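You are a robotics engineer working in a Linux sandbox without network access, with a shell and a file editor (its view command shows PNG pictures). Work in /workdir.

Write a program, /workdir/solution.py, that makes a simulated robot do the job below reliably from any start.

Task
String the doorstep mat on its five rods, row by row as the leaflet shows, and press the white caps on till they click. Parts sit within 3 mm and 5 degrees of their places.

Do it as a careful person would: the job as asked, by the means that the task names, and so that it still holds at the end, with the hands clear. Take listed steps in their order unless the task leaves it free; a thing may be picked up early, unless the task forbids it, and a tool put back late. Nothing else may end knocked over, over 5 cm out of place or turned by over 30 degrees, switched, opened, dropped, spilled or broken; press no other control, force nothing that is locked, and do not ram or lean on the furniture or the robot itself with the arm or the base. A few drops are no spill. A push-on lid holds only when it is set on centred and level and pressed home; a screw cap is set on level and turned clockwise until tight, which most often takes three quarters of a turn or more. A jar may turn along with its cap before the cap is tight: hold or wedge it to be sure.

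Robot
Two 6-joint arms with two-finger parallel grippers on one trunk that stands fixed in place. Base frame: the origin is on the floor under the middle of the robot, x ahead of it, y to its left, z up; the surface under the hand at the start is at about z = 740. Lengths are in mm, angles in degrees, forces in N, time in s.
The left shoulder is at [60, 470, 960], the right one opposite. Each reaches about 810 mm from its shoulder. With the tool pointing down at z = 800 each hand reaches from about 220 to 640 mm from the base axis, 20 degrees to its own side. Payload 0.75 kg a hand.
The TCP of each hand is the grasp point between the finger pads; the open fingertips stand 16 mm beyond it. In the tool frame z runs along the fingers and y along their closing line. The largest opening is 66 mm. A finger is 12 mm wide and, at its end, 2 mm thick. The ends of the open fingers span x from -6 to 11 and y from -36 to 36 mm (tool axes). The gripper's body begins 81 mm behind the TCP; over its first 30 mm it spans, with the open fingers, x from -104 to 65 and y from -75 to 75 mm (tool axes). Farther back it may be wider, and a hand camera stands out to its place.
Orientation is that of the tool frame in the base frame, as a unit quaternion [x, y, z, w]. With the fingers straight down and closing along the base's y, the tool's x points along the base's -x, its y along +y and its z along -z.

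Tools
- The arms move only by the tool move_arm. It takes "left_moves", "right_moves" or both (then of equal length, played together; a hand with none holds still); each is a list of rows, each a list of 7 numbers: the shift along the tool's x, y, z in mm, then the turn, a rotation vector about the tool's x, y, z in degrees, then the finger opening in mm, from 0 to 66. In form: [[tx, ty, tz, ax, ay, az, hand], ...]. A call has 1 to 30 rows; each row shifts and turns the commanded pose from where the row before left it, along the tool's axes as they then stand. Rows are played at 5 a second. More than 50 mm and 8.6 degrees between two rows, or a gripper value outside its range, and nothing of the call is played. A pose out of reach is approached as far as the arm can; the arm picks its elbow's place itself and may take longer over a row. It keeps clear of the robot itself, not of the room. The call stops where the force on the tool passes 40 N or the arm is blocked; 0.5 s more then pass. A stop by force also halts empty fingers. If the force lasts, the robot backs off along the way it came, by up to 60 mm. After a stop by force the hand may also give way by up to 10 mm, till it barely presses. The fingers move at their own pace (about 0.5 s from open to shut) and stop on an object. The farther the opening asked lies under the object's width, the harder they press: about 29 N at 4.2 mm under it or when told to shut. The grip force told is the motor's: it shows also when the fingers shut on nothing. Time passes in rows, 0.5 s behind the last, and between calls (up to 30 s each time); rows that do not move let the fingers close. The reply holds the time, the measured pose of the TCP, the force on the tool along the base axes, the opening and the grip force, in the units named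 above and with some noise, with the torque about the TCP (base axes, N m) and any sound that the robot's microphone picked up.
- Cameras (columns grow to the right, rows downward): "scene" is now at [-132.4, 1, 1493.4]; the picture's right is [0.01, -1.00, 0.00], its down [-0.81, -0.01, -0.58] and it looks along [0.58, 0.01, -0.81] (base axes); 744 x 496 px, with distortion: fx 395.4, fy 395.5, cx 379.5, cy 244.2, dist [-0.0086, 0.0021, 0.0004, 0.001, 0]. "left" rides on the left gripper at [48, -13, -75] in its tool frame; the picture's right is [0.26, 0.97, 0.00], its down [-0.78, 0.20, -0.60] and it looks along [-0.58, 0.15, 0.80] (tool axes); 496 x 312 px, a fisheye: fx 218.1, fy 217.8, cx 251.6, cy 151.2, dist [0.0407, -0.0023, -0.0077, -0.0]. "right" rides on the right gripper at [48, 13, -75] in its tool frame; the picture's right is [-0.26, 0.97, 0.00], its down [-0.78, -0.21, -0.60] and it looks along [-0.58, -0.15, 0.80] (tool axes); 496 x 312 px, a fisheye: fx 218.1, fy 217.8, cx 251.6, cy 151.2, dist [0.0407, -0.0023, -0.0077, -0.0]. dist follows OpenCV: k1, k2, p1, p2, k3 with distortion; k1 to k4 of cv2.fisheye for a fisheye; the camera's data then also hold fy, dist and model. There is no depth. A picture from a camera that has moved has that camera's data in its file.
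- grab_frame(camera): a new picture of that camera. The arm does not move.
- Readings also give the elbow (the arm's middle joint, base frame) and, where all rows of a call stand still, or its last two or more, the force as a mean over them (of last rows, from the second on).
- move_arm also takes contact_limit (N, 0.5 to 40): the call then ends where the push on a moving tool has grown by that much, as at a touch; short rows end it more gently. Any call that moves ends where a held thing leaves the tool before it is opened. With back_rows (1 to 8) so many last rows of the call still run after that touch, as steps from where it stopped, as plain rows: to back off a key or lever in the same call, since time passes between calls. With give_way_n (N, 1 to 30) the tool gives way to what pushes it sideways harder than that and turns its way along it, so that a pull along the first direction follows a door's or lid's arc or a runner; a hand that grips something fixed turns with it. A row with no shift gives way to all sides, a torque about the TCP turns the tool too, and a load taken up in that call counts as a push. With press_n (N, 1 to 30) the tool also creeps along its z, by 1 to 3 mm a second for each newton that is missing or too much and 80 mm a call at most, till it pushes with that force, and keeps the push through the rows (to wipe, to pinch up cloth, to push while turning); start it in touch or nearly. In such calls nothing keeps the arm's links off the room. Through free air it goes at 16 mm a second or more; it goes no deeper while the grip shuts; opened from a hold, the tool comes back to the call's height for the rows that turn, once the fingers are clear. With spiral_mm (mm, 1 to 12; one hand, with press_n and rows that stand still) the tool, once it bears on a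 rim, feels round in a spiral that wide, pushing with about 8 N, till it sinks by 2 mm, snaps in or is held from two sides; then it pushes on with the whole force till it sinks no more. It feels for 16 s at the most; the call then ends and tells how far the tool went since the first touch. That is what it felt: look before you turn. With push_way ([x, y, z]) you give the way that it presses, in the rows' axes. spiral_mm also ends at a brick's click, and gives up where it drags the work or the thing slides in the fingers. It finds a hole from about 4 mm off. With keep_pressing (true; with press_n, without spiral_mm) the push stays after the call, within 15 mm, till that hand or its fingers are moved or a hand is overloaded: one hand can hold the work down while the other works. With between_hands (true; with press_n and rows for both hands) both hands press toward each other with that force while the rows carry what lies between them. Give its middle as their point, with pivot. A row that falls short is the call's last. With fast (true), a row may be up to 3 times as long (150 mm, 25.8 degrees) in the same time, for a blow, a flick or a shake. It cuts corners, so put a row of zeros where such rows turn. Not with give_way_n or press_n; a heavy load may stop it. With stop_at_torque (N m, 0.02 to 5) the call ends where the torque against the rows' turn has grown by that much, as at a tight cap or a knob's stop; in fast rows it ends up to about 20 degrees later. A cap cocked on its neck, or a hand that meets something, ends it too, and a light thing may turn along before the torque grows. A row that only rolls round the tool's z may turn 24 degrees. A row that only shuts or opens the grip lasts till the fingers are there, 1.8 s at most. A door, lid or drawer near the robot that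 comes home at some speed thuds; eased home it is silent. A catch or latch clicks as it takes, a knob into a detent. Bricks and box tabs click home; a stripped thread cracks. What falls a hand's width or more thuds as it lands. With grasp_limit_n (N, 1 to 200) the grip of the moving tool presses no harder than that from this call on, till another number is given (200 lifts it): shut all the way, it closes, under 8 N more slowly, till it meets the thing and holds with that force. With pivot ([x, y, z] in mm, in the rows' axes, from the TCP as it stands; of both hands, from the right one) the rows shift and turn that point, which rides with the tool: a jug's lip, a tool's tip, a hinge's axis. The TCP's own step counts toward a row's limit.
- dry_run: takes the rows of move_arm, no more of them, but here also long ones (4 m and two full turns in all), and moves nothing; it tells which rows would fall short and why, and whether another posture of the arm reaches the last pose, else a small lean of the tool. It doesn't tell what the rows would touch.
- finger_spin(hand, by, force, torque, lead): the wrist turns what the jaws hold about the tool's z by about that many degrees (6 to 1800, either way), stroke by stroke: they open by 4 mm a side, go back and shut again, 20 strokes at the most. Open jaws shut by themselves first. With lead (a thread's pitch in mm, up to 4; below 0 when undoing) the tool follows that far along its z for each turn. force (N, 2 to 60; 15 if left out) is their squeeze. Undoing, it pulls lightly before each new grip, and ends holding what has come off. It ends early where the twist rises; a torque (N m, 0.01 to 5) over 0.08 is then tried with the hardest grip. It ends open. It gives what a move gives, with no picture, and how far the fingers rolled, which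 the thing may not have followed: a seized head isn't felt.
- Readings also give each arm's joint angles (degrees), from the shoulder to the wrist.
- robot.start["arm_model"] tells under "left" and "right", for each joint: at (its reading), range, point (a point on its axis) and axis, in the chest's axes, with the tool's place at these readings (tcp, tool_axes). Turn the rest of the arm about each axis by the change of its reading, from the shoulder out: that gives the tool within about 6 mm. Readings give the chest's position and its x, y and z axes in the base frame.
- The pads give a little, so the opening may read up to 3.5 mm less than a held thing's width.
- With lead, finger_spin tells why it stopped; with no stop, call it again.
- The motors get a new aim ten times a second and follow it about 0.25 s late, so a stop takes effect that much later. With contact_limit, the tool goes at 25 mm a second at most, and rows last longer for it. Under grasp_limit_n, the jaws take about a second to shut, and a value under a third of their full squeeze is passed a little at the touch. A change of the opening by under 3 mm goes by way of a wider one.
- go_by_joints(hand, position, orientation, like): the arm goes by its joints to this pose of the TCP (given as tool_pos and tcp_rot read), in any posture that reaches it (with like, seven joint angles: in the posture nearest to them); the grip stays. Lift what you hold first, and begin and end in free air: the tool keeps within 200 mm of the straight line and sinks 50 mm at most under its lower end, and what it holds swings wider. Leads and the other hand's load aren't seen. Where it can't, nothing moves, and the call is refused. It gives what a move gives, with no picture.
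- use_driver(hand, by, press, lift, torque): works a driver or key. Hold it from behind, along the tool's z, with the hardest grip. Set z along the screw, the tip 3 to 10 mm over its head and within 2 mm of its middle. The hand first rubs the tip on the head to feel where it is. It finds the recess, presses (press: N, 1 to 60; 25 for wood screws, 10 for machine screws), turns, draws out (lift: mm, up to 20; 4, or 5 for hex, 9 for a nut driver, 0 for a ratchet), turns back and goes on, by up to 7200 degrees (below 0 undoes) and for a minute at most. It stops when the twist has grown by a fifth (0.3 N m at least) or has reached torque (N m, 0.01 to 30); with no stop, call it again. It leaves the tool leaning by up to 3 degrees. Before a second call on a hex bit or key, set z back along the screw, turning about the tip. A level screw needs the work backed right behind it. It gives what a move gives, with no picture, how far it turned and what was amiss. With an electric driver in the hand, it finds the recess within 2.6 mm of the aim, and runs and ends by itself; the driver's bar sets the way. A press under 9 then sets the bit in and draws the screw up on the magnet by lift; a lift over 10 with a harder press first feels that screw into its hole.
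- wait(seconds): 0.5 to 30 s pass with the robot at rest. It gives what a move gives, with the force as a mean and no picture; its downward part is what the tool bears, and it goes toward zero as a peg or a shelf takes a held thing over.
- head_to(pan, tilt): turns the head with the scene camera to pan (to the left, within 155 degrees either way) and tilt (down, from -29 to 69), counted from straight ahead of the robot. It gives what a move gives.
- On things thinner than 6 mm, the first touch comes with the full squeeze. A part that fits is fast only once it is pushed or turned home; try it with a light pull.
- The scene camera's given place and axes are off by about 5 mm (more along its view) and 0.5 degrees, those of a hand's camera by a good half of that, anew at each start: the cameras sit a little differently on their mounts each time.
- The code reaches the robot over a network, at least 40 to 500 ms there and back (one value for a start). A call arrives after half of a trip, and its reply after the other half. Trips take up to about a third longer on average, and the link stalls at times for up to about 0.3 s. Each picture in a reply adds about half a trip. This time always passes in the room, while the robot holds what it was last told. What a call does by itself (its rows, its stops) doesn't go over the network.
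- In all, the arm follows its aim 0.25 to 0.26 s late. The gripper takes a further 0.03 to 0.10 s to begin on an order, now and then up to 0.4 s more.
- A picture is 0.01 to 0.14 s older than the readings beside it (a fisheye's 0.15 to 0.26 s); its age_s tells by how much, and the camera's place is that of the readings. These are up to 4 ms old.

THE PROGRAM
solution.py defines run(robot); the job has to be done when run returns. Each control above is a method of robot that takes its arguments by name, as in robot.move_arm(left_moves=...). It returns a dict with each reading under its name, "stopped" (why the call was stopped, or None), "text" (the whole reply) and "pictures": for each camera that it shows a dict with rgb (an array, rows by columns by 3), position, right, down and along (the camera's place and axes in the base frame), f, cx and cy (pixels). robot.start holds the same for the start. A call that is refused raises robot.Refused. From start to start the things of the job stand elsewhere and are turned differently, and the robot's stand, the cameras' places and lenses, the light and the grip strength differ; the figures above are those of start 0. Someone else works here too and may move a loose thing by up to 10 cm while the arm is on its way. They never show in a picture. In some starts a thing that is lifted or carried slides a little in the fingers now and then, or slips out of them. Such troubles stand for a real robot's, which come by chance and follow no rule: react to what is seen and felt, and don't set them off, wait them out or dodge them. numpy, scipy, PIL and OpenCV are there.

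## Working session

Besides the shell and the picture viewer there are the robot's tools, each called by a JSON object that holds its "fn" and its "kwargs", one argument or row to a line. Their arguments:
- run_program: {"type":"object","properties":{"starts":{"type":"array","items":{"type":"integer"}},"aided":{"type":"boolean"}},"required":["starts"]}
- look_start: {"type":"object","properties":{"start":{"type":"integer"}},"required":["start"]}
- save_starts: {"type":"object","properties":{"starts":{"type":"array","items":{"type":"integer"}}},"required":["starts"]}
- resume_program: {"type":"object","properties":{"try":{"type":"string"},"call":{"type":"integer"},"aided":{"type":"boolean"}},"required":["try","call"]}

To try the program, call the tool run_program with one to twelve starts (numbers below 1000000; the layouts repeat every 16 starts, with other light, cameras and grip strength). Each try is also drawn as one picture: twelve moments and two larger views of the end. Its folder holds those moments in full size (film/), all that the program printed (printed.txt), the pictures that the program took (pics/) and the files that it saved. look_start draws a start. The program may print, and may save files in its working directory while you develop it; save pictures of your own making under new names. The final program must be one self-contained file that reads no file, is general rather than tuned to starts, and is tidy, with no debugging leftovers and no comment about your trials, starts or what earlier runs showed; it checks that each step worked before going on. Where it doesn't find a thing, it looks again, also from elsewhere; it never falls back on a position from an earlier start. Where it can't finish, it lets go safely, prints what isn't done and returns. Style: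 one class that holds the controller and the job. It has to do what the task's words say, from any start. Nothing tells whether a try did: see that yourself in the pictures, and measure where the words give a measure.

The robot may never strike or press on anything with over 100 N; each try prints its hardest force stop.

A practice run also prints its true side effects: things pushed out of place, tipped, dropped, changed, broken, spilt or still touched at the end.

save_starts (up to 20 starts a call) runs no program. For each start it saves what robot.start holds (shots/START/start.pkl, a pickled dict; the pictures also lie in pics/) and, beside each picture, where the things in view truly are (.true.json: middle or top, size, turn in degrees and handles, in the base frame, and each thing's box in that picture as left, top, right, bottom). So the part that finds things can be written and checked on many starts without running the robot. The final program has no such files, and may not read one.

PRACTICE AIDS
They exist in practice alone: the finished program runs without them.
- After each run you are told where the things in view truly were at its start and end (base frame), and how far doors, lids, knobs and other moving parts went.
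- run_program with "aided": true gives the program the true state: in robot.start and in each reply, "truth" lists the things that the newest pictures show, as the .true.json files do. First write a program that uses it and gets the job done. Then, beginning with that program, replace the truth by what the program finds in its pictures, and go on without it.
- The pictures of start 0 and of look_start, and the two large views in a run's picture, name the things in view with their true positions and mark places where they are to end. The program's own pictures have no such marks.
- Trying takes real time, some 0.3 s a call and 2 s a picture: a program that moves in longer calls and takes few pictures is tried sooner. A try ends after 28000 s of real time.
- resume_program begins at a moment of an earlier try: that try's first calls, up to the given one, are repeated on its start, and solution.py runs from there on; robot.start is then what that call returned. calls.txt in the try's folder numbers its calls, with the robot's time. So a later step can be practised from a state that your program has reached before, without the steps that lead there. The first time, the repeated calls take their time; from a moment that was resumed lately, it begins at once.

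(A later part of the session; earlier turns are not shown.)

```bash
cd /workdir/dev; export OMP_NUM_THREADS=1; python r6.py 2>&1 | tail -60; cat /tmp/p_new.txt
```

```text
-5.2 art6 581 red tilt 0 skew 0 x 8 open 59 r 664 23.20   held [-0.07 -0.84 0.87 0.35 -0.22 0.29] 0.71
-5.1 rt10 89 black tilt -0 skew -0 x 40 open 59 r 632 23.00  held [-0.79 0.34 0.38 0.17 -0.23 -0.37] 0.75 
-4.9 art4 356 red tilt -1 skew 24 x -42 open 59 r 641 23.10   held [-4.7 0.6 3.7 0.0 -0.1 0.1] 0.72 at [67
-4.2 art7 358 black tilt 10 skew -0 x -1 open 59 r 345 23.50   held [0.80 0.43 -0.28 0.60 0.37 -0.40] 0.75 
-3.9 art3 417 black tilt 0 skew -0 x -3 open 47 r 494 23.10   held [0.03 0.45 -0.58 -0.11 0.02 0.14] 0.84 
-3.8 art0 89 black tilt -0 skew 0 x 21 open 59 r 657 23.20  held [-1.1 -0.1 -1.0 -0.2 1.2 -0.2] 0.52 at [
-3.6 art6 417 black tilt 0 skew -0 x 21 open 59 r 404 23.50   held [0.62 -0.18 -0.21 -0.14 -0.18 0.23] 0.7
-3.5 rt10 114 black tilt -0 skew -0 x 42 open 59 r 632 23.00   held [-0.27 0.02 0.54 0.23 0.16 0.09] 0.80 a
-3.0 art5 447 black tilt 1 skew -0 x -10 open 47 r 668 23.10   held [0.45 0.95 -0.41 0.20 0.41 0.16] 0.59 a
-0.4 art7 462 red tilt 3 skew -0 x 3 open 59 r 442 23.20   held [-0.34 0.49 -0.42 0.10 0.41 -0.34] 0.79
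0.8 art1 573 red tilt -2 skew 0 x 3 open 59 r 454 23.20   held [1.3 -0.5 -1.1 -0.5 0.5 0.3] 0.79 at [5
0.9 rt10 415 black tilt -2 skew 0 x -6 open 66 r 429 0.00 SETBACK the left arm stopped: stopped in row 1
1.1 rt85 463 red tilt 24 skew 0 x 11 open 66 r 678 0.00 SETBACK the fingers did not close on the red l
1.1 rt10 395 black tilt -1 skew 0 x -7 open 54 r 437 0.00 SETBACK the fingers did not close on the black
3.7 rt58 408 black tilt -0 skew -0 x 4 open 66 r 445 0.00 SETBACK the fingers did not close on the black
4.9 1668 129 black tilt 24 skew -0 x 19 open 59 r 691 25.90   held [4.6 -1.3 1.6 0.1 5.7 -0.4] [0.49] at [
5.2 t388 131 black tilt 24 skew 1 x 20 open 59 r 693 0.00 SETBACK the fingers did not close on the black
5.3 t423 98 black tilt -5 skew 0 x 41 open 35 r 660 23.80   held [-1.5 0.8 -0.2 -0.4 -0.2 0.3] [0.63] at
5.6 rt85 97 black tilt 4 skew -0 x 40 open 31 r 670 23.40   held [0.07 -0.68 -0.13 0.20 0.37 -0.25] [0.4
6.7 rt49 298 red tilt 0 skew -0 x -39 open 47 r 623 23.20   held [0.40 0.45 0.19 0.13 -0.02 0.36] 0.80 a
6.8 rt52 131 black tilt 24 skew 0 x 19 open 59 r 687 27.50   held [0.8 -0.4 5.1 0.4 1.2 0.6] 0.56 at [741
7.3 rt66 396 black tilt -23 skew 0 x -39 open 59 r 630 24.50   held [-0.6 0.4 -2.2 -0.2 -1.7 -0.3] [0.51] a
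7.8 rt72 142 black tilt 5 skew -0 x 1 open 47 r 650 23.80   held [0.8 1.1 -1.6 0.5 -0.3 0.2] [0.54] at [
8.0 rt87 99 black tilt -5 skew 0 x 41 open 35 r 655 23.70   held [-1.4 0.5 0.3 -0.4 -0.4 0.5] [0.70] at 
9.1 t405 96 black tilt -0 skew 5 x 40 open 31 r 668 23.20  held [-2.2 -0.1 -0.1 0.2 -0.7 -0.1] [0.71] at
9.2 rt85 120 black tilt -12 skew 1 x -19 open 47 r 556 24.70   held [-2.7 0.3 2.0 -0.1 0.2 0.4] [0.55] at [
9.4 t200 137 black tilt 18 skew 0 x -9 open 59 r 653 25.50   held [-0.8 1.1 -1.2 -0.2 -0.3 0.1] [0.50] at
9.8 t268 286 red tilt 12 skew -0 x 9 open 60 r 690 24.80   held [0.55 -0.44 0.54 0.22 0.44 -0.14] [0.67
9.9 t217 95 black tilt 12 skew -0 x 41 open 59 r 538 23.80  held [-0.92 -0.86 -0.47 0.35 0.77 -0.09] [0.5
9.9 rt89 96 black tilt 11 skew 0 x 42 open 59 r 538 25.40  held [-1.2 -0.8 0.2 0.3 -0.6 -0.1] [0.49] at 
10.1 rt89 119 black tilt 11 skew -0 x 41 open 59 r 543 25.40   held [-1.3 -0.7 1.9 0.4 0.7 -0.1] [0.52] at 
10.4 t319 841 edge tilt -13 skew 0 x -10 open 47 r 652 25.00   held [-0.68 0.31 0.62 -0.36 -0.26 0.17] [0.6
10.6 t441 100 black tilt 11 skew 1 x 41 open 59 r 539 25.20   held [-0.40 -0.72 0.12 0.38 0.18 -0.08] [0.4
11.0 t405 316 red tilt 17 skew 0 x 11 open 59 r 653 24.40   held [0.2 0.4 -1.9 0.9 -0.4 1.5] [0.60] at [
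11.1 t405 136 black tilt -12 skew -0 x -21 open 47 r 555 25.40   held [-0.04 0.37 -0.43 -0.05 0.24 0.52] [0.7
11.8 rt64 687 edge tilt -17 skew 0 x 3 open 47 r 619 25.60   held [0.83 0.50 0.84 -0.60 -0.80 0.54] [0.65
12.1 rt59 134 black tilt 15 skew 0 x 1 open 59 r 533 23.10   held [-2.5 1.1 -2.2 -0.6 -0.0 0.6] 0.82 at [
12.2 rt92 391 red tilt 17 skew 0 x 10 open 59 r 694 25.50   held [-2.3 -0.1 0.2 0.2 0.5 0.3] [0.78] at [
12.2 rt92 369 red tilt 12 skew 0 x 10 open 47 r 689 23.50   held [-2.2 -0.7 -1.1 0.8 0.5 -0.3] [0.70] at
12.9 t251 136 black tilt 13 skew 0 x 1 open 59 r 522 25.00   held [-2.6 0.5 0.2 0.3 0.3 0.6] [0.76] at [3
13.5 t251 154 black tilt 13 skew -0 x 0 open 59 r 523 23.10   held [-2.2 0.5 0.7 0.5 0.3 0.3] [0.76] at [3
13.7 t251 109 black tilt 12 skew -0 x 10 open 59 r 473 25.20   held [-2.3 0.1 -0.2 0.5 0.4 0.5] [0.77] at [
13.9 rt76 132 black tilt -12 skew -0 x 38 open 59 r 478 25.60   held [-2.9 -0.5 -0.4 -0.2 -0.8 -0.5] [0.78] 
13.9 rt59 90 black tilt 12 skew -0 x 9 open 47 r 463 23.10  held [-2.4 -0.4 -0.0 0.2 0.1 -0.0] 0.80 at [5
13.9 rt76 281 red tilt 17 skew 0 x 10 open 59 r 684 23.40   held [-2.2 0.6 0.9 0.6 0.9 0.5] [0.59] at [4
14.1 rt51 329 red tilt 11 skew 0 x 22 open 59 r 615 23.30   held [-2.2 0.7 -0.4 0.6 -0.9 0.6] 0.71 at [6
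14.2 t251 91 black tilt 12 skew -0 x 10 open 47 r 465 23.10  held [-2.4 -0.2 -0.4 0.7 0.2 0.1] [0.77] at [
14.3 rt72 94 black tilt -16 skew 0 x -40 open 59 r 605 24.80  held [-3.2 0.6 0.8 -0.2 -1.2 -0.2] [0.47] at 
14.3 t451 332 red tilt 12 skew -0 x 11 open 59 r 610 23.70   held [-1.8 0.5 -0.6 0.7 -0.5 0.9] [0.75] at 
14.3 rt64 301 red tilt 17 skew 0 x -1 open 59 r 629 23.50   held [-1.00 0.28 -0.94 0.41 -0.36 0.98] [0.7
14.4 t251 94 black tilt 12 skew 0 x 10 open 47 r 466 25.20  held [-2.1 0.2 0.2 -0.6 0.0 0.4] [0.73] at [5
14.5 t200 92 black tilt -17 skew -0 x -39 open 59 r 608 24.30  held [-1.3 0.5 0.7 -0.4 0.4 -0.1] [0.66] at [
14.5 rt85 438 red tilt 17 skew -0 x 11 open 59 r 644 23.20   held [-2.1 0.2 -1.4 0.5 -0.3 0.5] [0.75] at 
14.5 t285 135 black tilt 17 skew -0 x 9 open 59 r 651 24.30   held [0.1 -0.4 -3.1 -0.0 4.6 -0.0] [0.45] at
14.7 rt77 133 black tilt 17 skew -0 x 20 open 59 r 653 25.70   held [-0.9 -0.4 -4.5 -0.0 4.4 0.1] [0.44] at
15.2 t347 135 black tilt 13 skew -0 x -1 open 59 r 525 23.30   held [-2.4 -0.2 -0.5 -0.4 -0.0 0.1] [0.76] a
15.6 t331 93 black tilt 12 skew -0 x 10 open 47 r 463 23.50  held [-1.3 -0.4 -0.2 0.7 0.2 -0.2] [0.68] at 
15.7 t331 139 black tilt 14 skew -0 x -1 open 59 r 524 23.10   held [-2.0 0.3 -1.4 -0.1 -0.1 -0.2] [0.83] a
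16.0 t347 93 black tilt 12 skew -0 x 10 open 47 r 459 23.30  held [-2.6 0.5 -0.7 -0.1 -0.3 0.7] [0.77] at 
17.2 rt48 300 red tilt 12 skew 0 x 10 open 59 r 634 23.10   held [-1.4 0.8 -2.2 0.5 0.3 0.5] 0.81 at [67
0:  b:L3(l43/43 s20 q57 f11) b:L12(l0/0 s-0 q87 @366,103)R8(l43/43 s10 q43 f62) s:L6(l0/0 s-2 q88 @366,103)R1(l30/30 s2 q79 f11) s:L1(l30/30 s2 q72 f0) r:R16(l23/15 s-0 q56 @406,23)L7(l50/50 s-0 q37 f47) r:R3(l25/25 s10 q45 f38) b:L2(l35/35 s-0 q45 f15) b:L7(l0/0 s-0 q87 @366,103)R2(l43/43 s10 q44 f8) s:L6(l0/0 s1 q77 @366,63)R1(l20/20 s-5 q63 f0) s:L1(l30/30 s2 q72 f0) r:R8(l50/50 s40 q35 f20) r:R2(l20/20 s-20 q42 f0) e:L19(l26/20 s-0 q64 @406,-16)R4(l50/50 s10 q39 f0) c:R8(l0/0 s-2 q65 @406,-56)L3(l20/20 s-7 q59 f0) c:R10(l50/50 s6 q43 f0) c:R4(l40/40 s4 q56 f0)
1:  b:L6(l44/43 s20 q56 f5) b:L13(l0/0 s-0 q64 @366,23)R8(l43/43 s10 q43 f62) s:L9(l30/30 s4 q63 @366,-96)R1(l30/30 s2 q79 f11) s:L1(l30/30 s2 q72 f0) r:R27(l25/25 s40 q103 @366,-56)L7(l50/50 s-0 q37 f47) r:R3(l25/25 s10 q45 f38) b:L2(l35/35 s-0 q45 f15) b:L7(l0/0 s-0 q64 @366,23)R2(l43/43 s10 q44 f8) s:R7(l40/40 s-14 q77 f0) s:L1(l30/30 s2 q72 f0) r:R8(l50/50 s40 q35 f20) r:R1(l25/25 s10 q45 f0) e:R8(l50/50 s20 q43 f0) c:R8(l0/0 s-2 q65 @406,-56)L3(l20/20 s-7 q59 f0) c:R10(l50/50 s6 q43 f0) c:R4(l40/40 s4 q56 f0)
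2:  b:L3(l43/43 s20 q57 f11) b:L13(l0/0 s-0 q58 @326,-16)R8(l43/43 s10 q43 f62) s:L7(l0/0 s-2 q59 @326,-16)R1(l30/30 s2 q79 f11) s:L1(l30/30 s2 q72 f0) r:R12(l15/15 s-0 q86 @326,-16)L7(l50/50 s-0 q37 f47) r:R3(l25/25 s10 q45 f38) b:L11(l30/25 s20 q36 f0) b:L9(l0/0 s-0 q103 @326,143)R2(l43/43 s10 q44 f8) s:L6(l0/0 s-2 q59 @326,-16)R1(l20/20 s-5 q63 f0) s:L1(l30/30 s2 q72 f0) r:L5(l50/50 s-0 q37 f5) r:R1(l25/25 s10 q45 f0) e:R4(l50/50 s10 q39 f0) c:R8(l0/0 s-2 q65 @406,-56)L3(l20/20 s-7 q59 f0) c:R10(l50/50 s6 q43 f0) c:R4(l40/40 s4 q56 f0)
3:  b:L6(l43/43 s20 q57 f11) b:L13(l0/0 s-0 q64 @366,23)R8(l43/43 s10 q43 f62) s:L8(l0/0 s-5 q78 @366,63)R1(l30/30 s2 q79 f11) s:L1(l30/30 s2 q72 f0) r:R16(l50/50 s40 q35 f80) r:R5(l28/25 s10 q44 f32) b:L3(l50/50 s-0 q59 f13) b:L8(l20/20 s-0 q84 @366,23)R2(l43/43 s10 q44 f8) s:R4(l40/40 s6 q64 f0) s:L1(l30/30 s2 q72 f0) r:R9(l50/50 s40 q35 f20) r:R1(l25/25 s10 q45 f0) e:R5(l50/50 s10 q39 f0) c:R8(l0/0 s-2 q65 @406,-56)L3(l20/20 s-7 q59 f0) c:R9(l0/0 s-2 q65 @406,-56)L3(l40/40 s4 q69 f0) c:R4(l40/40 s4 q56 f0)
4:  b:L6(l43/43 s20 q40 f11) b:L32(l34/57 s20 q104 @376,193)L6(l25/90 s10 q73 f34) s:L7(l10/10 s-4 q55 @456,33)R2(l40/40 s-8 q66 f0) s:L1(l30/30 s2 q64 f0) r:R27(l15/15 s-0 q64 @456,-46)L21(l50/50 s40 q31 f80) r:R11(l50/50 s40 q36 f0) b:L3(l43/43 s20 q40 f0) b:L22(l20/56 s-20 q65 @456,-86)R5(l15/90 s-0 q68 f0) s:L7(l10/10 s-4 q55 @456,33)R2(l40/40 s-8 q66 f0) s:L1(l30/30 s2 q64 f0) r:R18(l0/0 s-0 q60 @456,-86)L13(l50/50 s40 q31 f20) r:R7(l50/50 s40 q36 f0) e:L33(l0/53 s-0 q70 @456,-6)R13(l15/90 s40 q68 f0) c:R8(l0/0 s-2 q59 @416,-46)L3(l30/30 s5 q65 f0) c:R9(l0/0 s-2 q59 @416,-46)L3(l40/40 s4 q63 f0) c:R12(l50/50 s10 q35 f0)
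5:  b:L33(l43/43 s40 q58 f0) b:L22(l44/43 s20 q57 @326,-177)R8(l43/43 s10 q43 f62) s:R8(l40/40 s-12 q76 f0) s:L1(l30/30 s2 q72 f0) r:R16(l50/50 s40 q35 f80) r:R8(l30/25 s20 q47 f29) b:L2(l35/35 s-0 q45 f15) b:L8(l0/0 s-0 q103 @326,143)R2(l43/43 s10 q44 f8) s:L6(l10/10 s-4 q94 @326,63)R1(l20/20 s-5 q63 f0) s:L1(l30/30 s2 q72 f0) r:L6(l50/50 s-0 q37 f5) r:R1(l25/25 s10 q45 f0) e:R4(l50/50 s10 q39 f0) c:R8(l0/0 s-2 q65 @406,-56)L3(l20/20 s-7 q59 f0) c:R10(l50/50 s6 q43 f0) c:R4(l40/40 s4 q56 f0)
6:  b:L3(l43/43 s20 q74 f11) b:L8(l20/20 s-20 q43 f60) s:L3(l50/50 s0 q61 f0) s:L1(l20/20 s-5 q68 f18) r:R7(l15/15 s-0 q61 @326,63)L1(l0/0 s10 q42 f22) r:R9(l15/15 s-0 q72 @406,-97)L4(l43/43 s10 q46 f38) b:L0(l0/0 s-0 q56 f0) b:L1(l25/25 s-0 q44 f14) s:L3(l40/40 s4 q56 f16) s:L0(l0/0 s-2 q62 f0) r:L0(l20/20 s-0 q57 f0) r:R7(l0/0 s-0 q77 @406,-97)L2(l43/43 s10 q46 f0) e:L1(l20/20 s-0 q49 f0) c:L5(l40/40 s-9 q74 f0) c:R8(l20/20 s3 q54 @406,63)L1(l0/0 s-2 q50 f0) c:R15(l30/30 s13 q50 @406,103)L4(l30/60 s-14 q90 f0)
7:  b:L22(l35/35 s40 q66 f0) b:L9(l43/43 s10 q38 f62) s:L13(l50/50 s-15 q34 f0) s:L1(l20/20 s-5 q60 f18) r:R8(l0/0 s-0 q88 @326,-77)L3(l25/25 s20 q44 f35) r:R3(l43/43 s20 q40 f0) b:L0(l15/15 s-0 q49 f7) b:L3(l43/43 s10 q39 f8) s:L11(l50/50 s8 q36 f29) s:L0(l10/10 s-4 q63 f0) r:R7(l0/0 s-0 q88 @326,-77)L1(l35/35 s-0 q50 f0) r:R8(l5/90 s-0 q75 f0) e:L2(l43/43 s-0 q49 f0) c:R7(l0/0 s-2 q55 @366,3)L1(l0/0 s-2 q45 f0) c:R8(l0/0 s-2 q58 @406,-36)L2(l20/20 s3 q63 f0) c:R13(l50/50 s10 q35 f0)
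8:  b:L10(l30/25 s40 q43 f32) b:R13(l43/43 s-0 q38 f68) s:L7(l20/20 s1 q64 @406,-16)R1(l30/30 s2 q79 f11) s:L1(l30/30 s2 q72 f0) r:R11(l0/0 s-0 q51 @406,-16)L7(l50/50 s-0 q37 f47) r:R3(l25/25 s10 q45 f38) b:L2(l35/35 s-0 q45 f15) b:L7(l0/0 s-0 q67 @406,63)R2(l43/43 s10 q44 f8) s:L5(l0/0 s-2 q54 @406,23)R1(l20/20 s-5 q63 f0) s:L1(l30/30 s2 q72 f0) r:R11(l50/50 s40 q35 f20) r:R1(l25/25 s10 q45 f0) e:R4(l50/50 s10 q39 f0) c:R8(l0/0 s-2 q65 @406,-56)L3(l20/20 s-7 q59 f0) c:R10(l50/50 s6 q43 f0) c:R4(l40/40 s4 q56 f0)
9:  b:L9(l44/43 s40 q66 f0) b:R35(l50/50 s40 q45 f104) s:L7(l10/10 s-4 q59 @446,33)R1(l30/30 s2 q69 f11) s:L1(l20/20 s-5 q66 f18) r:R9(l0/0 s10 q53 @446,-47)L4(l43/43 s10 q47 f32) r:R3(l35/35 s20 q45 f27) b:L1(l25/25 s-0 q47 f14) b:L11(l50/50 s40 q39 f39) s:L6(l10/10 s-4 q59 @446,33)R1(l30/30 s2 q69 f0) s:L1(l20/20 s-5 q60 f0) r:R7(l0/0 s10 q53 @446,-47)L2(l43/43 s-0 q46 f0) r:R2(l43/43 s-0 q49 f0) e:L3(l50/50 s-0 q41 f0) c:R8(l0/0 s-2 q61 @406,-46)L2(l20/20 s-7 q61 f0) c:R8(l0/0 s-2 q61 @406,-46)L3(l30/30 s5 q67 f0) c:R6(l50/50 s8 q53 f0)
10:  b:L5(l25/25 s40 q44 f38) b:L18(l15/15 s-20 q50 @406,-16)R8(l43/43 s10 q43 f62) s:R2(l40/40 s-8 q76 f0) s:L1(l30/30 s2 q72 f0) r:R16(l50/50 s40 q35 f80) r:R3(l25/25 s10 q45 f38) b:L2(l35/35 s-0 q45 f15) b:L8(l21/90 s-0 q64 f12) s:L6(l0/0 s-2 q54 @406,23)R1(l20/20 s-5 q63 f0) s:L1(l30/30 s2 q72 f0) r:R10(l50/50 s40 q35 f20) r:R1(l25/25 s10 q45 f0) e:R5(l50/50 s10 q39 f0) c:R8(l0/0 s-2 q65 @406,-56)L3(l20/20 s-7 q59 f0) c:R10(l50/50 s6 q43 f0) c:R3(l12/40 s8 q58 f0)
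11:  b:L7(l51/50 s10 q60 f9) b:R13(l52/50 s-0 q48 f71) s:L7(l10/10 s-4 q87 @366,63)R1(l30/30 s2 q79 f11) s:L1(l30/30 s2 q72 f0) r:R16(l50/50 s40 q35 f80) r:R3(l25/25 s10 q45 f38) b:L2(l35/35 s-0 q45 f15) b:L7(l0/0 s-0 q77 @366,63)R2(l43/43 s10 q44 f8) s:L6(l0/0 s-2 q77 @366,63)R1(l20/20 s-5 q63 f0) s:L1(l30/30 s2 q72 f0) r:R11(l50/50 s40 q35 f20) r:R2(l20/20 s-20 q42 f0) e:R4(l50/50 s10 q39 f0) c:R8(l0/0 s-2 q65 @406,-56)L3(l20/20 s-7 q59 f0) c:R10(l50/50 s6 q43 f0) c:R4(l30/60 s12 q57 f0)
12:  b:L3(l43/43 s20 q64 f5) b:L24(l0/53 s10 q65 @446,313)L6(l25/90 s-0 q82 f34) s:R6(l40/40 s-12 q75 f0) s:L1(l20/20 s-5 q66 f18) r:L8(l44/43 s10 q47 f32) r:R3(l35/35 s20 q46 f33) b:L1(l25/25 s-0 q47 f14) b:L13(l0/0 s-0 q59 @446,73)R8(l50/50 s40 q45 f44) s:L6(l10/10 s-4 q59 @446,33)R1(l30/30 s2 q69 f0) s:L1(l20/20 s-5 q60 f0) r:R7(l0/0 s10 q53 @446,-47)L2(l43/43 s-0 q46 f0) r:R3(l35/35 s10 q43 f0) e:L3(l50/50 s-0 q41 f0) c:R8(l0/0 s-2 q61 @406,-46)L2(l20/20 s-7 q61 f0) c:R8(l0/0 s-2 q61 @406,-46)L3(l30/30 s5 q67 f0) c:R6(l50/50 s8 q53 f0)
13:  b:L3(l50/50 s20 q62 f6) b:L19(l26/20 s-20 q105 @366,103)R8(l43/43 s10 q43 f62) s:R2(l30/30 s2 q79 f11) s:L1(l30/30 s2 q72 f0) r:R13(l20/20 s-0 q51 @326,103)L7(l50/50 s-0 q37 f47) r:R3(l25/25 s10 q45 f38) b:L2(l35/35 s-0 q45 f15) b:L7(l0/0 s-0 q87 @366,103)R2(l43/43 s10 q44 f8) s:L6(l0/0 s-2 q77 @366,63)R1(l20/20 s-5 q63 f0) s:L1(l30/30 s2 q72 f0) r:L5(l50/50 s-0 q37 f5) r:R1(l25/25 s10 q45 f0) e:R4(l50/50 s10 q39 f0) c:R8(l0/0 s-2 q65 @406,-56)L3(l20/20 s-7 q59 f0) c:R10(l50/50 s6 q43 f0) c:R4(l40/40 s4 q56 f0)
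14:  b:L7(l35/35 s40 q73 f8) b:L15(l50/50 s-0 q32 f77) s:L7(l0/0 s-2 q57 @396,23)R1(l30/30 s2 q75 f11) s:L1(l20/20 s-5 q63 f18) r:R15(l50/50 s-20 q37 f55) r:R2(l0/0 s10 q41 f22) b:L1(l20/20 s-0 q52 f11) b:L8(l50/50 s40 q49 f44) s:L6(l10/10 s-4 q56 @396,-16)R0(l0/0 s-2 q51 f1) s:L1(l10/10 s-4 q60 f0) r:R2(l43/43 s10 q43 f0) r:R0(l15/15 s10 q58 f0) e:L3(l43/43 s-0 q41 f0) c:R7(l0/0 s-2 q64 @356,-16)L1(l10/10 s-5 q60 f0) c:R5(l50/50 s6 q55 f0) c:R3(l30/30 s5 q57 f0)
15:  b:L4(l43/43 s20 q57 f11) b:L13(l0/0 s-0 q58 @326,-16)R8(l43/43 s10 q43 f62) s:L8(l30/30 s2 q90 @326,-16)R1(l30/30 s2 q79 f11) s:L1(l30/30 s2 q72 f0) r:R13(l0/0 s-0 q71 @326,-16)L7(l50/50 s-0 q37 f47) r:R3(l25/25 s10 q45 f38) b:L2(l35/35 s-0 q45 f15) b:L8(l0/0 s-0 q103 @326,143)R2(l43/43 s10 q44 f8) s:L6(l0/0 s-2 q59 @326,-16)R1(l20/20 s-5 q63 f0) s:L1(l30/30 s2 q72 f0) r:L14(l50/50 s10 q38 f25) r:R1(l25/25 s10 q45 f0) e:R4(l50/50 s10 q39 f0) c:R8(l0/0 s-2 q65 @406,-56)L3(l20/20 s-7 q59 f0) c:R10(l50/50 s6 q43 f0) c:R10(l9/30 s8 q39 f0)
```

```bash
cd /workdir/dev; cat src/7_job.py | sed -n 1,330p
```

```text
# ---------------------------------------------------------------- the job

# How far a joint's command leads its reading while it turns forward and while it turns backward.
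LEAD_FORWARD = np.array([0.07, 0.5, 0.2, 0.1, 0.1, 0.1])
LEAD_BACKWARD = np.array([-0.07, -1.8, -0.2, -0.1, -0.1, -0.1])

# Poses of the left hand as x, y, z, yaw and lean; the right hand's are their mirror images.
PARK = (250, 520, 1050, 0, 0)
TOUR = [(350, 300, 980, -20, -20), (410, 240, 920, -50, -20), (370, 360, 880, -30, -10), (380, 220, 880, -30, -10),
        (280, 130, 930, 20, 0), (380, 150, 900, 70, 10), (400, 300, 900, 40, -15), (430, 130, 930, -10, 0),
        (390, 110, 880, -140, -20), (360, 260, 890, -90, 10), (420, 400, 920, -90, 30), (400, 530, 890, -130, 0),
        (430, 450, 920, -160, 15), (380, 300, 1000, -60, 15), (420, 150, 970, -30, 20), (480, 110, 990, -55, 30),
        (556, 180, 990, -90, 35), (520, 40, 990, -75, 40)]

# Where a part is tried on its rods, one after the other: along the gap between the fingers and across it.
PROBES = [(0, 0), (0, 0), (2, 0.5), (-2, -0.5), (0, 2), (0, -2), (4, 0), (-4, 0), (2.5, -2), (-2.5, 2)]

# How plainly a part has to show on its rods to count as strung.
PRESENT = 0.72


def new_arm(name, side):
    """What is known of an arm before its readings: its build, no errors and an empty hand."""
    return Record(name=name, side=side, shoulder=shift(60, 470 * side, 960), error=NO_ERROR, spread=ARM_SPREAD,
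                  signs=np.array([-side, 1, 1, -side, 1, -side]), lead=np.zeros(6), opening=66,
                  part=None, way=None, hold=None, load=np.zeros((0, 3)))


class Setback(Exception):
    """A step did not work."""


class MatJob:
    """Controls the robot and strings the mat."""

    def __init__(self, robot):
        self.robot = robot
        self.head = Record(name='scene', error=np.zeros(6), spread=HEAD_SPREAD)
        self.arms = [new_arm('left', 1), new_arm('right', -1)]
        self.note(robot.start)
        for arm in self.arms:
            arm.mount = inv(arm.read_tool) @ camera_pose(robot.start['pictures'][arm.name])
        self.jig, self.scene = None, None
        self.loose, self.filled, self.open = [], [], []
        self.false_finds, self.laid_at = [], []
        self.lost_at, self.unfound = None, 0

    # ------------------------------------------------------------ moving

    def note(self, reply):
        """Takes over the readings of a reply."""
        self.reply = reply
        for arm in self.arms:
            arm.read_tool = shift(*reply[f'{arm.name}_tool_pos'])
            arm.read_tool[:3, :3] = Rotation.from_quat(reply[f'{arm.name}_tcp_rot']).as_matrix()
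            arm.joints = sharpen(arm, np.delete(reply[f'{arm.name}_joint angles'], 2) * arm.signs, arm.read_tool)
            arm.width, arm.push = reply[f'{arm.name}_grip_width'], reply[f'{arm.name}_wrist_force'][2]

    def tool(self, arm):
        """Where the tool truly is."""
        return arm_frames(arm, arm.joints, arm.error)[-1]

    def follow(self, arm, path, pace=45, rest=0, **options):
        """Moves the arm through these joint readings, at so many mm a row, and rests for some rows."""
        aims, at = [arm.joints + arm.lead], arm.joints
        dev = (arm.name, arm.joints, arm.lead, pace, rest, arm.part is not None, path)  #D
        for joints in path:
            moving = abs(joints - at) > (LEAD_FORWARD - LEAD_BACKWARD) / 8
            lead = np.where(moving, np.where(joints > at, LEAD_FORWARD, LEAD_BACKWARD), arm.lead)
            if lead[1] != arm.lead[1] or (pace > 30 and len(aims) > 1):
                aims.append(at + lead)
            for count in range(1, 200):
                leg = np.linspace(at, joints, count + 1) + lead
                steps = tool_steps(arm, leg)
                if norm(steps[:, :3], axis=1).max() < pace and norm(steps[:, 3:], axis=1).max() < 7.5:
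                    break
            aims += list(leg[1:])
            at, arm.lead = joints, lead
        rows = [[*map(float, step), float(arm.opening)] for step in tool_steps(arm, aims + aims[-1:] * rest)]
        for first in range(0, len(rows), 30):
            self.note(self.robot.move_arm(**{f'{arm.name}_moves': rows[first:first + 30]}, **options))
            stopped = self.reply['stopped']
            if stopped:
                arm.lead = np.zeros(6)
                say('STOP', [line[:300] for line in self.reply['text'].split('\n') if 'row' in line])  #D
            if arm.part and arm.width < 14:
                kind = arm.part.kind
                self.set_hold(arm, None, None)
                raise Setback(f'the {kind} slipped out of the fingers')
            if stopped:
                raise Setback(f'the {arm.name} arm stopped: {stopped}')
        MOVES.append((*dev, arm.lead, arm.joints, arm.push))  #D

    def glide(self, arm, tool, pace=8, **options):
        """Moves the tool along a straight line."""
        start = self.tool(arm)
        step = step_between(start, tool)
        count = 1 + int(norm(step[:3]) / max(15, pace))
        self.follow(arm, [np.clip(solve_joints(arm, nudge(start, step * (i + 1) / count)), *JOINT_RANGE)
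                          for i in range(count)], pace, **options)
        say('    glide', step[:3], 'miss', step_between(tool, self.tool(arm)), 'F', np.array(self.reply[arm.name + '_wrist_force']), 'w', arm.width, 'q3', arm.joints[2])  #D

    def settle(self, arm, tool, tolerance):
        """Moves the tool to a pose and corrects it till it is within the tolerance or touches something."""
        for _ in range(5):
            self.glide(arm, tool, 5)
            miss = step_between(tool, self.tool(arm))
            if arm.push > 10 or norm(miss[:2]) < tolerance and abs(miss[2]) < 2.5 * tolerance:
                break

    def set_fingers(self, arm, opening):
        """Opens or shuts the fingers and waits till they stand still."""
        arm.opening = min(opening, 66)
        for rest in (3, 1, 1, 1):
            before = arm.width
            self.follow(arm, [], rest=rest)
            if min(abs(arm.width - before), abs(arm.width - arm.opening)) < 0.6:
                break

    def maps(self):
        return height_maps(self.jig, self.loose + self.filled)

    def clear_above(self, arm, tool):
        """The nearest pose above this one in which the hand is free, as far as the arm reaches."""
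        sink = headroom(self.maps(), arm, solve_joints(arm, tool), arm.opening or arm.width, arm.load)[-1]
        tools = np.array([shift(z=up) @ tool for up in np.linspace(0, np.clip(3 - sink, 0, 250), 12)])
        return tools[np.isfinite(strain(arm, tools[1:])).cumprod().sum()]

    def lift(self, arm, pace):
        """Takes the hand straight up till it is free."""
        for _ in range(4):
            above = self.clear_above(arm, self.tool(arm))
            if above[2, 3] < self.tool(arm)[2, 3] + 8:
                break
            self.glide(arm, above, pace)

    def travel(self, arm, tool):
        """Lifts the hand clear and takes it through free air to this pose."""
        self.lift(arm, 14)
        path = find_path(self.maps(), arm, solve_joints(arm, tool))
        if path is None:
            raise Setback(f'the {arm.name} arm has no free way')
        self.follow(arm, path, rest=2)
        say('    travel', tool[:3, 3], 'miss', step_between(tool, self.tool(arm)), 'w', arm.width)  #D

    def station(self, arm, x, y, z, yaw, lean):
        return shift(x, y * arm.side, z) @ pointing(yaw * arm.side, lean)

    # ------------------------------------------------------------ looking

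    def look(self, owner):
        return make_view(self.robot.grab_frame(camera=owner.name)['pictures'][owner.name], owner)

    def locate_jig(self):
        """Turns the head till it sees the rods."""
        for pan, tilt in [(0, 50), (0, 42), (15, 50), (-15, 50), (0, 58)]:
            self.robot.head_to(pan=pan, tilt=tilt)
            self.scene = self.look(self.head)
            self.head.tint = wood_tint([self.scene], level_grid(range(320, 640, 10), range(-300, 300, 10), BOARD_TOP))
            self.jig = find_jig(self.scene)
            if self.jig is not None:
                return
        raise Setback('the rods are not to be seen')

    def calibrate(self):
        """Shows the table to all cameras and works out where arms, rods and parts truly are."""
        for arm in self.arms:
            self.follow(arm, [solve_joints(arm, self.station(arm, *PARK))])
        self.locate_jig()
        self.open = mat_slots(self.jig)
        self.take_stock(self.scene, 0.3)
        views = [self.scene]
        for arm in self.arms:
            own = []
            for stop in TOUR:
                self.follow(arm, [solve_joints(arm, self.station(arm, *stop))], rest=2)
                own.append(self.look(arm))
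            self.follow(arm, [solve_joints(arm, self.station(arm, *PARK))])
            arm.tint = wood_tint(own, carry(self.jig, level_grid(range(-400, 401, 20), range(60, 240, 20), -30)))
            arm.error = rough_errors(arm, own[:8], self.loose)
            views += own
        marks = [part for part in self.loose
                 if inset(BOARD, self.jig, spine(part)).min() > 15 and part.pose[2, 2] > 0.9]
        for part in marks:
            part.expected = rested(part.shape, levelled(part.pose), self.jig)
            part.firm = firmness([30, 30, 0.05, 0.05, 0.05, 30])
        jig = Record(shape=JIG, pose=self.jig, expected=self.jig, firm=firmness([30, 30, 0.3, 0.02, 0.02, 30]))
        adjust(views, marks + [jig], [12, 10, 8, 8, 6, 6, 4, 4, 3, 2, 2, 2])
        self.jig, self.lost_at = jig.pose, jig.pose[:3, 3]
        self.open = mat_slots(self.jig)
        for view in views:
            self.take_stock(view, 0.3)
        say('jig', self.jig[:3, 3], 'parts', len(self.loose))  #D

    def parts_of(self, kind):
        return [part for part in self.loose if part.kind == kind]

    def missing(self, kind):
        """How many parts of a kind are still needed but not known."""
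        return max(0, sum(slot.kind == kind for slot in self.open) - len(self.parts_of(kind)))

    def patch(self, part):
        """The logarithm of the colour that the head sees at a part's place."""
        return np.log(sample(self.scene.smooth, project(self.scene, core(part))[None]) + 20).mean((0, 1))

    def forget(self, part):
        self.loose = [other for other in self.loose if other is not part]
        self.lost_at = part.pose[:3, 3]

    def mat_height(self):
        return max([slot.pose[2, 3] + slot.shape.height / 2 - JIG_TOP for slot in self.filled], default=0)

    def take_stock(self, view, least, kinds=SHAPES):
        """Adds the parts that are missing and that the view shows with at least this score."""
        found = find_parts(view, self.jig, filter(self.missing, kinds), self.mat_height())
        for part in found:
            part.score /= 3 ** sum(norm((part.pose - other.pose)[:2, 3]) < 10 for other in self.false_finds)
        for part in sorted(found, key=lambda part: -part.score):
            wanted = part.score > least and self.missing(part.kind)
            if wanted and all(gap(part, other) > -8 for other in self.loose + self.filled):
                part.patch, part.inspected = self.patch(part), False
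                self.loose.append(part)
                say('  found', part.kind, part.pose[:3, 3], part.score, view.owner.name)  #D

    def park(self, arm):
        if norm(step_between(self.tool(arm), self.station(arm, *PARK))) > 30:
            self.travel(arm, self.station(arm, *PARK))

    def overlook(self):
        """Clears the head's view and takes a picture."""
        for arm in self.arms:
            self.park(arm)
        self.scene = self.look(self.head)

    def changed(self, part):
        return abs(self.patch(part) - part.patch).max() > 0.2

    def survey(self):
        """Forgets the parts and the false finds whose spots have changed in the head's view."""
        self.overlook()
        say('  changes', np.sort([abs(self.patch(part) - part.patch).max() for part in self.loose] + [0])[-3:])  #D
        for part in filter(self.changed, self.loose):
            self.forget(part)
        self.false_finds = [part for part in self.false_finds if not self.changed(part)]

    def look_at(self, arm, point, distances, like, axis=None):
        """A picture of a point from the free pose most like the given one and, if need be, along an axis; or None."""
        tools = np.array([shift(*point) @ pointing(yaw, lean) @ shift(z=-distance)
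                          for yaw, lean, distance in product(range(0, 360, 15), (-15, 5, 20, 35, 50), distances)])
        costs = strain(arm, tools) + 2 * unlike(tools, like) + norm(tools[:, :3, 3] - point, axis=1) / 30
        if axis is not None:
            costs += 20 * ramp(abs(unit((tools @ arm.mount)[:, :3, 3] - point) @ axis), 0.65, 0.25)
        maps, arm.opening = self.maps(), 66
        for tool in tools[np.argsort(costs)][:np.isfinite(costs).sum()]:
            if headroom(maps, arm, solve_joints(arm, tool), arm.opening)[-1] > 0:
                self.park(self.other(arm))
                self.travel(arm, tool)
                return self.look(arm)
        return None

    def nearer_arm(self, point):
        """The arm on the point's side of the robot."""
        return self.arms[int(point[1] < 0)]

    def search(self, kinds):
        """Looks over the table with the hands' cameras, from where a part was lost, till none is missing."""
        unseen = table_spots(self.jig)
        unseen = unseen[np.argsort(norm(unseen - self.lost_at, axis=1))]
        while len(unseen) and any(map(self.missing, kinds)):
            point, unseen = unseen[0], unseen[1:]
            arm = self.nearer_arm(point)
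            view = self.look_at(arm, point, (200, 250), pointing(heading(point - arm.shoulder[:3, 3]), -15))
            say('  search', point, view is not None, len(unseen))  #D
            if view:
                self.take_stock(view, 0.2)
                around = unseen[:, None, None] + level_grid((-30, 0, 30), (-30, 0, 30), 0)
                shown = in_sight(view, self.jig, around, self.mat_height()).mean((1, 2)) > 0.7
                unseen = unseen[~shown | (norm(unseen - view.eye, axis=1) > 400)]

    def restock(self, slot):
        """Looks for parts that have gone missing, the harder the more the slot needs them."""
        self.take_stock(self.scene, 0.2)
        if sum(map(self.missing, SHAPES)) > self.unfound:
            self.search(SHAPES)
        if not self.parts_of(slot.kind):
            self.take_stock(self.scene, 0.06, [slot.kind])
        if not self.parts_of(slot.kind):
            self.false_finds = []
            self.search([slot.kind])
        self.unfound = sum(map(self.missing, SHAPES))

    def inspect(self, part):
        """Measures a part from close by, and from other sides too unless it plainly stands upright.

        Of a cap, one end has to be seen, to tell where its hole is.
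        """
        planned, views, axis = part.move.cost < np.inf, [], None
        arm = part.move.arm if planned else self.nearer_arm(part.pose[:3, 3])
        like = part.move.take.tool if planned else pointing(0, 0)
        for swing in (0, 80, -80):
            view = self.look_at(arm, part.pose[:3, 3], (70, 110, 160, 210), turn('z', swing) @ like, axis)
            if not view:
                break
            views.append(view)
            fit = measure_again(views, part, self.jig, self.mat_height())
            say('  inspect', part.kind, fit.pose[:3, 3], step_between(part.pose, fit.pose)[:3], 'up', fit.pose[2, 2], np.array(fit.scores), fit.share, fit.ends_known)  #D
            KEEP.append((len(CALLS) - 1, part.kind, fit.pose))  #D
            if fit.share < 0.1 and min(fit.scores) < 0.55:
                break
            axis = None if fit.ends_known else fit.pose[:3, 2]
            views_needed = 3 if not fit.ends_known else 1 if fit.upright else 2
            colour_bonus = (fit.share - 0.6) * (len(views) - 1) / 8 if part.shape.round else 0
            if len(views) >= views_needed and np.mean(fit.scores) + colour_bonus > 0.68 - 0.08 * len(views):
                moved = norm(fit.pose[:2, 3] - part.pose[:2, 3]) > 4
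                part.pose, part.inspected = fit.pose, True
                if moved and part.kind == 'edge strip':
                    self.check_ends(part)
                part.patch = self.patch(part)
                return
        self.forget(part)
        self.false_finds.append(part)
        raise Setback(f'the {part.kind} is not where it was seen')

    def check_ends(self, strip):
        """From close by the strip looks the same one hole farther on; the head sees which is right."""
        self.overlook()
        strip.pose = max((strip.pose @ shift(slide) for slide in (0, -80, 80)),
                         key=lambda pose: np.subtract(*colour_share(self.scene, strip.shape, pose)))

    def measure_held(self, arm):
```

```bash
cd /workdir/dev; cat src/7_job.py | sed -n 330,640p
```

```text
    def measure_held(self, arm):
        """Measures how the part sits in the fingers, and gives its pose. Only the head sees the strip's ends."""
        self.follow(arm, [], rest=1)
        view = self.look(arm)
        more_views = [self.look(self.head)] if arm.part.kind == 'edge strip' else []
        fit = measure_gripped(view, arm.part.shape, arm.hold, *more_views)
        say('  held', step_between(arm.hold, inv(view.tool) @ fit.pose), np.array(fit.scores), 'at', fit.pose[:3, 3])  #D
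        KEEP.extend((len(CALLS) - len(fit.seen) + i, arm.part.kind, p) for i, p in enumerate(fit.seen))  #D
        self.set_hold(arm, arm.part, inv(view.tool) @ fit.pose)
        return fit.pose

    def presence(self, slot, view):
        """How plainly the view shows the slot's part in its place; a cap stands a little high till it has clicked."""
        fit = fit_pose([view], slot.shape, slot.pose, firmness([1, 1, 2, 0.5, 0.5, 0.5]), radii=(4, 3, 2, 2))
        share = 0.5 if slot.kind == 'cap' else colour_share(view, slot.shape, fit.pose)[0]
        leeway = 6 if slot.kind == 'cap' and not slot.clicked else 3
        say('  sits', slot.kind, view.owner.name, fit.pose[:3, 3] - slot.pose[:3, 3], fit.scores[0], share)  #D
        return fit.scores[0] + share / 2 if norm(fit.pose[:3, 3] - slot.pose[:3, 3]) < leeway else 0

    def is_filled(self, slot):
        """Whether the slot's part is in place; a hand looks too if the head sees what was not expected."""
        presence = self.presence(slot, self.scene)
        if (presence > PRESENT) != slot.served:
            point = slot.pose[:3, 3]
            view = self.look_at(self.nearer_arm(point), point, (110, 160, 210), pointing(0, 35))
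            if view:
                from_close = self.presence(slot, view)
                presence = from_close if slot.served else (presence + from_close) / 2
        slot.served = False
        return presence > PRESENT

    # ------------------------------------------------------------ handling parts

    def set_hold(self, arm, part, hold):
        """Notes which part the hand holds, and its pose in the tool's frame."""
        arm.part, arm.hold = part, hold
        arm.load = carry(hold, part.shape.skin) if part else np.zeros((0, 3))

    def descend(self, arm, tool, height):
        """Comes down in stages to this height above a pose, correcting the course at each, or to a touch."""
        for _ in range(12):
            above = self.tool(arm)[2, 3] - tool[2, 3]
            if above < height + 3:
                break
            aside = norm(self.tool(arm)[:2, 3] - tool[:2, 3])
            self.glide(arm, shift(z=max(height, above - (8 if aside > 3 else 30))) @ tool)
            if arm.push > 12:
                break

    def close_in(self, arm, part, tool):
        """Brings the open fingers around a part, looking again above it and when they are there."""
        views, pose = [], part.pose
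        self.descend(arm, tool, 30)
        for heights in ((14, 0), (0,)):
            self.follow(arm, [], rest=1)
            views.append(self.look(arm))
            fit = fit_pose(views, part.shape, part.pose, firmness([2, 2, 2, 0.5, 0.5, 2]), pose)
            say('  near', step_between(part.pose, fit.pose), np.array(fit.scores))  #D
            KEEP.append((len(CALLS) - 1, part.kind, fit.pose))  #D
            share = colour_share(views[0], part.shape, fit.pose)[0]
            say('  near share', share)  #D
            if min(fit.scores) + share / 4 < 0.4 or norm(step_between(part.pose, fit.pose)) > 8:
                self.forget(part)
                raise Setback(f'the {part.kind} has moved')
            tool, pose = fit.pose @ inv(pose) @ tool, fit.pose
            for height in heights:
                if norm(step_between(shift(z=height) @ tool, self.tool(arm))[:3]) > 2.5:
                    self.settle(arm, shift(z=height + 0.5) @ tool, 1 + height / 14)
        return tool

    def pick(self, part, move):
        """Grips a part as planned, lifts it and measures how it sits."""
        arm, take = move.arm, move.take
        arm.opening = min(take.opening, 66)
        self.travel(arm, self.clear_above(arm, take.tool))
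        tool = self.close_in(arm, part, take.tool)
        self.set_fingers(arm, 0)
        self.forget(part)
        say('  gripped', arm.width, move.way.width)  #D
        if not -4 < arm.width - move.way.width < 6:
            self.set_fingers(arm, take.opening)
            raise Setback(f'the fingers did not close on the {part.kind}')
        arm.way, self.laid_at = move.way, []
        self.set_hold(arm, part, shift(*carry(inv(self.tool(arm)), tool[:3, 3]) * [1, 0, 1]) @ inv(move.way.tool))
        self.lift(arm, 10)
        self.measure_held(arm)

    def release(self, arm):
        """Opens the fingers a little; one that lies under the part is drawn out, also if the arm halts once."""
        self.set_hold(arm, None, None)
        with suppress(Setback):
            self.set_fingers(arm, arm.width + RELEASE)
        back = self.tool(arm) @ shift(z=-45)
        if abs(back[2, 1]) > 0.5:
            try:
                self.glide(arm, back)
            except Setback:
                self.glide(arm, back)

    def stance(self, arm, way, place, maps):
        """The best of a site's options for a grasp, with the hand turning no more than need be."""
        tools, costs, bounds = (column[0] for column in appraise(arm, [way], place))
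        detour = 2 * np.minimum(unlike(tools, self.tool(arm)), 0.5)
        return best_stance(maps, arm, way, place, tools, costs + detour, bounds + detour)

    def approach(self, arm, slot):
        """Brings the part just over its rods, measuring it again there; gives the stance taken."""
        for _ in range(3):
            way = Record(tool=inv(arm.hold), width=arm.width)
            stance = self.stance(arm, way, rod_site(slot, SNUG - 1), self.maps())
            if stance.cost == np.inf:
                break
            step = step_between(self.tool(arm), stance.tool)
            if norm(step[:2]) > 10 or norm(step[3:]) > 5 or step[2] > -7:
                self.travel(arm, self.clear_above(arm, stance.tool))
            self.descend(arm, stance.tool, 13)
            self.measure_held(arm)
            if norm(step_between(stance.tool, stance.pose @ inv(arm.hold))) < 5:
                stance.tool = stance.pose @ inv(arm.hold)
                return stance
        raise Setback(f'the {slot.kind} sits badly in the fingers')

    def set_down(self, arm, stance):
        """Lays the held part on the board."""
        tool = shift(z=max(0, (stance.pose - stance.tool @ arm.hold)[2, 3])) @ stance.tool
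        self.travel(arm, self.clear_above(arm, tool))
        self.laid_at.append(Record(shape=arm.part.shape, pose=stance.pose))
        self.lost_at = stance.pose[:3, 3]
        self.descend(arm, tool, 6)
        self.descend(arm, tool, -1)
        if self.tool(arm)[2, 3] > tool[2, 3] + 12:
            raise Setback(f'something lies under the {arm.part.kind}')
        self.glide(arm, shift(z=-4.5) @ tool, 5)
        self.release(arm)

    def put_away(self, arm):
        """Lays the held part on the board wherever that can be done."""
        self.lift(arm, 14)
        self.measure_held(arm)
        shape, maps = arm.part.shape, self.maps()
        stances = [self.stance(arm, arm.way, rest_site(shape, spot.pose, self.jig), maps)
                   for roll in (0, 90) for spot in free_spots(shape, self.jig, self.loose + self.laid_at, roll)]
        stances = [stance for stance in stances if stance.cost < np.inf]
        if not stances:
            raise Setback(f'there is no room to lay the {arm.part.kind} down')
        self.set_down(arm, min(stances, key=lambda stance: stance.cost - 8 * abs(stance.pose[2, 2])))

    def press(self, arm, tool, is_cap):
        """Creeps down through a pose till it meets resistance or is deep enough; tells whether a cap clicked."""
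        depth = tool[2, 3] - self.tool(arm)[2, 3]
        for _ in range(30):
            self.glide(arm, shift(z=-depth - 4) @ tool if depth < 4 else shift(z=-4) @ self.tool(arm), 5)
            depth = tool[2, 3] - self.tool(arm)[2, 3]
            say('   depth', depth, 'snap' in self.reply['text'])  #D
            if 'snap' in self.reply['text']:
                return True
            if arm.push > (28 if is_cap and depth > 6 else 8) or depth > (18 if is_cap else 12):
                break
        return False

    def feed(self, arm, tool, slot):
        """Lowers the part over the rods' tips, a cap till it clicks; tells whether it went on."""
        slot.clicked = self.press(arm, tool, slot.kind == 'cap')
        if slot.kind == 'cap':
            return slot.clicked
        mouths = np.outer(slot.shape.holes, X) - slot.shape.height / 2 * Z
        pose = inv(slot.pose) @ self.measure_held(arm)
        misses = [carry(pose @ twin, mouths) - mouths - slot.depth * Z for twin in twins(slot.shape)]
        over_tips = any(abs(miss[:, :2]).max() < 5 and -25 < miss[:, 2].max() < -6 for miss in misses)
        return over_tips and abs(pose[2, 2]) > 0.98

    def string(self, arm, slot):
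        """Sets the held part on its rods, feeling round if it misses, and takes it down as far as the hand can."""
        for probe in PROBES:
            stance = self.approach(arm, slot)
            along_gap = np.cross(Z, stance.tool[:3, 1] + stance.tool[:3, 0] / 10)
            tool = shift(*carry(turn('z', heading(along_gap)), np.r_[probe, 0])) @ stance.tool
            say('  probe', probe, stance.cost, float(stance.depth))  #D
            tool = shift(*OFFSET(self, probe)) @ tool  #D
            self.settle(arm, shift(z=6) @ tool, 1.5)
            if self.feed(arm, tool, slot):
                self.descend(arm, shift(z=-stance.depth) @ stance.tool, 3)
                slot.served = True
                self.release(arm)
                return
            self.glide(arm, shift(z=20) @ tool)
        raise Setback(f'the {slot.kind} does not go on')

    def press_cap(self, slot):
        """Presses with the shut fingers on a cap that sits on its rod but was not heard to click."""
        place, maps = rod_site(slot), self.maps()
        ways = [Record(tool=shift(z=9) @ pointing(0, lean) @ shift(-7, 0, -16), width=0) for lean in (15, 30, 45)]
        stance, arm = min(((best_stance(maps, arm, way, place, *ends), arm) for arm in self.arms
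                           for way, *ends in zip(ways, *appraise(arm, ways, place))), key=lambda pair: pair[0].cost)
        if stance.cost == np.inf:
            raise Setback('the cap is out of reach')
        for other in self.arms:
            self.park(other)
        self.set_fingers(arm, 0)
        self.travel(arm, self.clear_above(arm, stance.tool))
        self.settle(arm, stance.tool, 1.5)
        if not self.press(arm, stance.tool, True) and arm.push < 15:
            raise Setback('the cap was not pressed home')
        slot.clicked = slot.served = True

    # ------------------------------------------------------------ the course of the work

    def choose(self, slot):
        """The part to move next and how to plan for it.

        First comes the part just laid ready, then those that the growing mat would shut in, and
        if none can be gripped, whatever lies close beside them.
        """
        behind = Record(shape=SHAPES['edge strip'], pose=self.jig @ shift(y=-30))
        parts = sorted(self.parts_of(slot.kind),
                       key=lambda part: (all(gap(part, spot) > 0 for spot in self.laid_at), gap(part, behind)))
        for part in parts:
            if self.plan(part, slot).cost < np.inf:
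                return part, slot
        for part in parts:
            if not part.inspected:
                return part, slot
            for other in sorted(self.loose, key=lambda other: gap(part, other)):
                if other is not part and gap(part, other) < 70 and self.plan(other, None).cost < np.inf:
                    return other, None
        raise Setback(f'no {slot.kind} is in sight and in reach')

    def plan(self, part, slot):
        """The part's next move toward the slot, or without one, out of the way."""
        others = [other for other in self.loose + self.filled if other is not part]
        if slot:
            part.move = plan_move(self.arms, self.jig, part, slot, others)
        else:
            part.move = plan_removal(self.arms, self.jig, part, others)
        return part.move

    def advance(self, slot):
        """Looks how things stand and takes the next step toward filling the slot."""
        for arm in self.arms:
            if arm.part:
                self.put_away(arm)
        self.survey()
        if self.is_filled(slot):
            if slot.kind == 'cap' and not slot.clicked:
                self.press_cap(slot)
            else:
                self.filled.append(self.open.pop(0))
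            return
        self.restock(slot)
        part, goal = self.choose(slot)
        self.inspect(part)
        move = self.plan(part, goal)
        if move.cost == np.inf:
            raise Setback(f'the {part.kind} cannot be gripped as it lies')
        say('PLAN', slot.row, part.kind, part.pose[:3, 3], move.arm.name, move.cost, move.target.purpose, move.way.tool[:3, 3], 'lean', int(np.degrees(np.arccos(-move.take.tool[2, 2]))), int(np.degrees(np.arccos(-move.give.tool[2, 2]))), 'depth', int(move.give.depth), 't', int(self.reply['t']))  #D
        self.park(self.other(move.arm))
        self.pick(part, move)
        if move.target.purpose == 'rods':
            self.string(move.arm, slot)
        else:
            self.set_down(move.arm, move.give)

    def other(self, arm):
        return self.arms[arm is self.arms[0]]

    def work(self):
        """Fills the slots in their order; gives the reason if it has to stop short."""
        self.calibrate()
        reason = 'too many steps'
        while self.open and self.open[0].steps < 16:
            self.open[0].steps += 1
            try:
                self.advance(self.open[0])
            except (Setback, self.robot.Refused) as setback:
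                reason = setback
                say('SETBACK', setback)  #D
        if self.open:
            raise Setback(reason)

    def let_go(self, arm):
        """Leaves nothing in the hand and takes it clear of the work."""
        try:
            if arm.part:
                self.put_away(arm)
            self.park(arm)
        except (Setback, self.robot.Refused):
            sink = headroom(self.maps(), arm, arm.joints, arm.width, arm.load)[0]
            with suppress(Setback, self.robot.Refused):
                if arm.part:
                    self.descend(arm, shift(z=-sink) @ self.tool(arm), 0)
            with suppress(Setback, self.robot.Refused):
                self.release(arm)
                self.follow(arm, [arm.joints - [0, 20, 0, 0, 0, 0]], 20)

    def run(self):
        """Does the job, or says what is left of it, and takes the hands clear."""
        try:
            self.work()
        except (Setback, self.robot.Refused) as setback:
            undone = ', '.join(f'{slot.kind} of row {slot.row}' for slot in self.open) or 'the whole mat'
            print(f'Not done: {undone} ({setback}).')
        if self.jig is not None:
            for arm in self.arms:
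                self.let_go(arm)


def run(robot):
    MatJob(robot).run()
```

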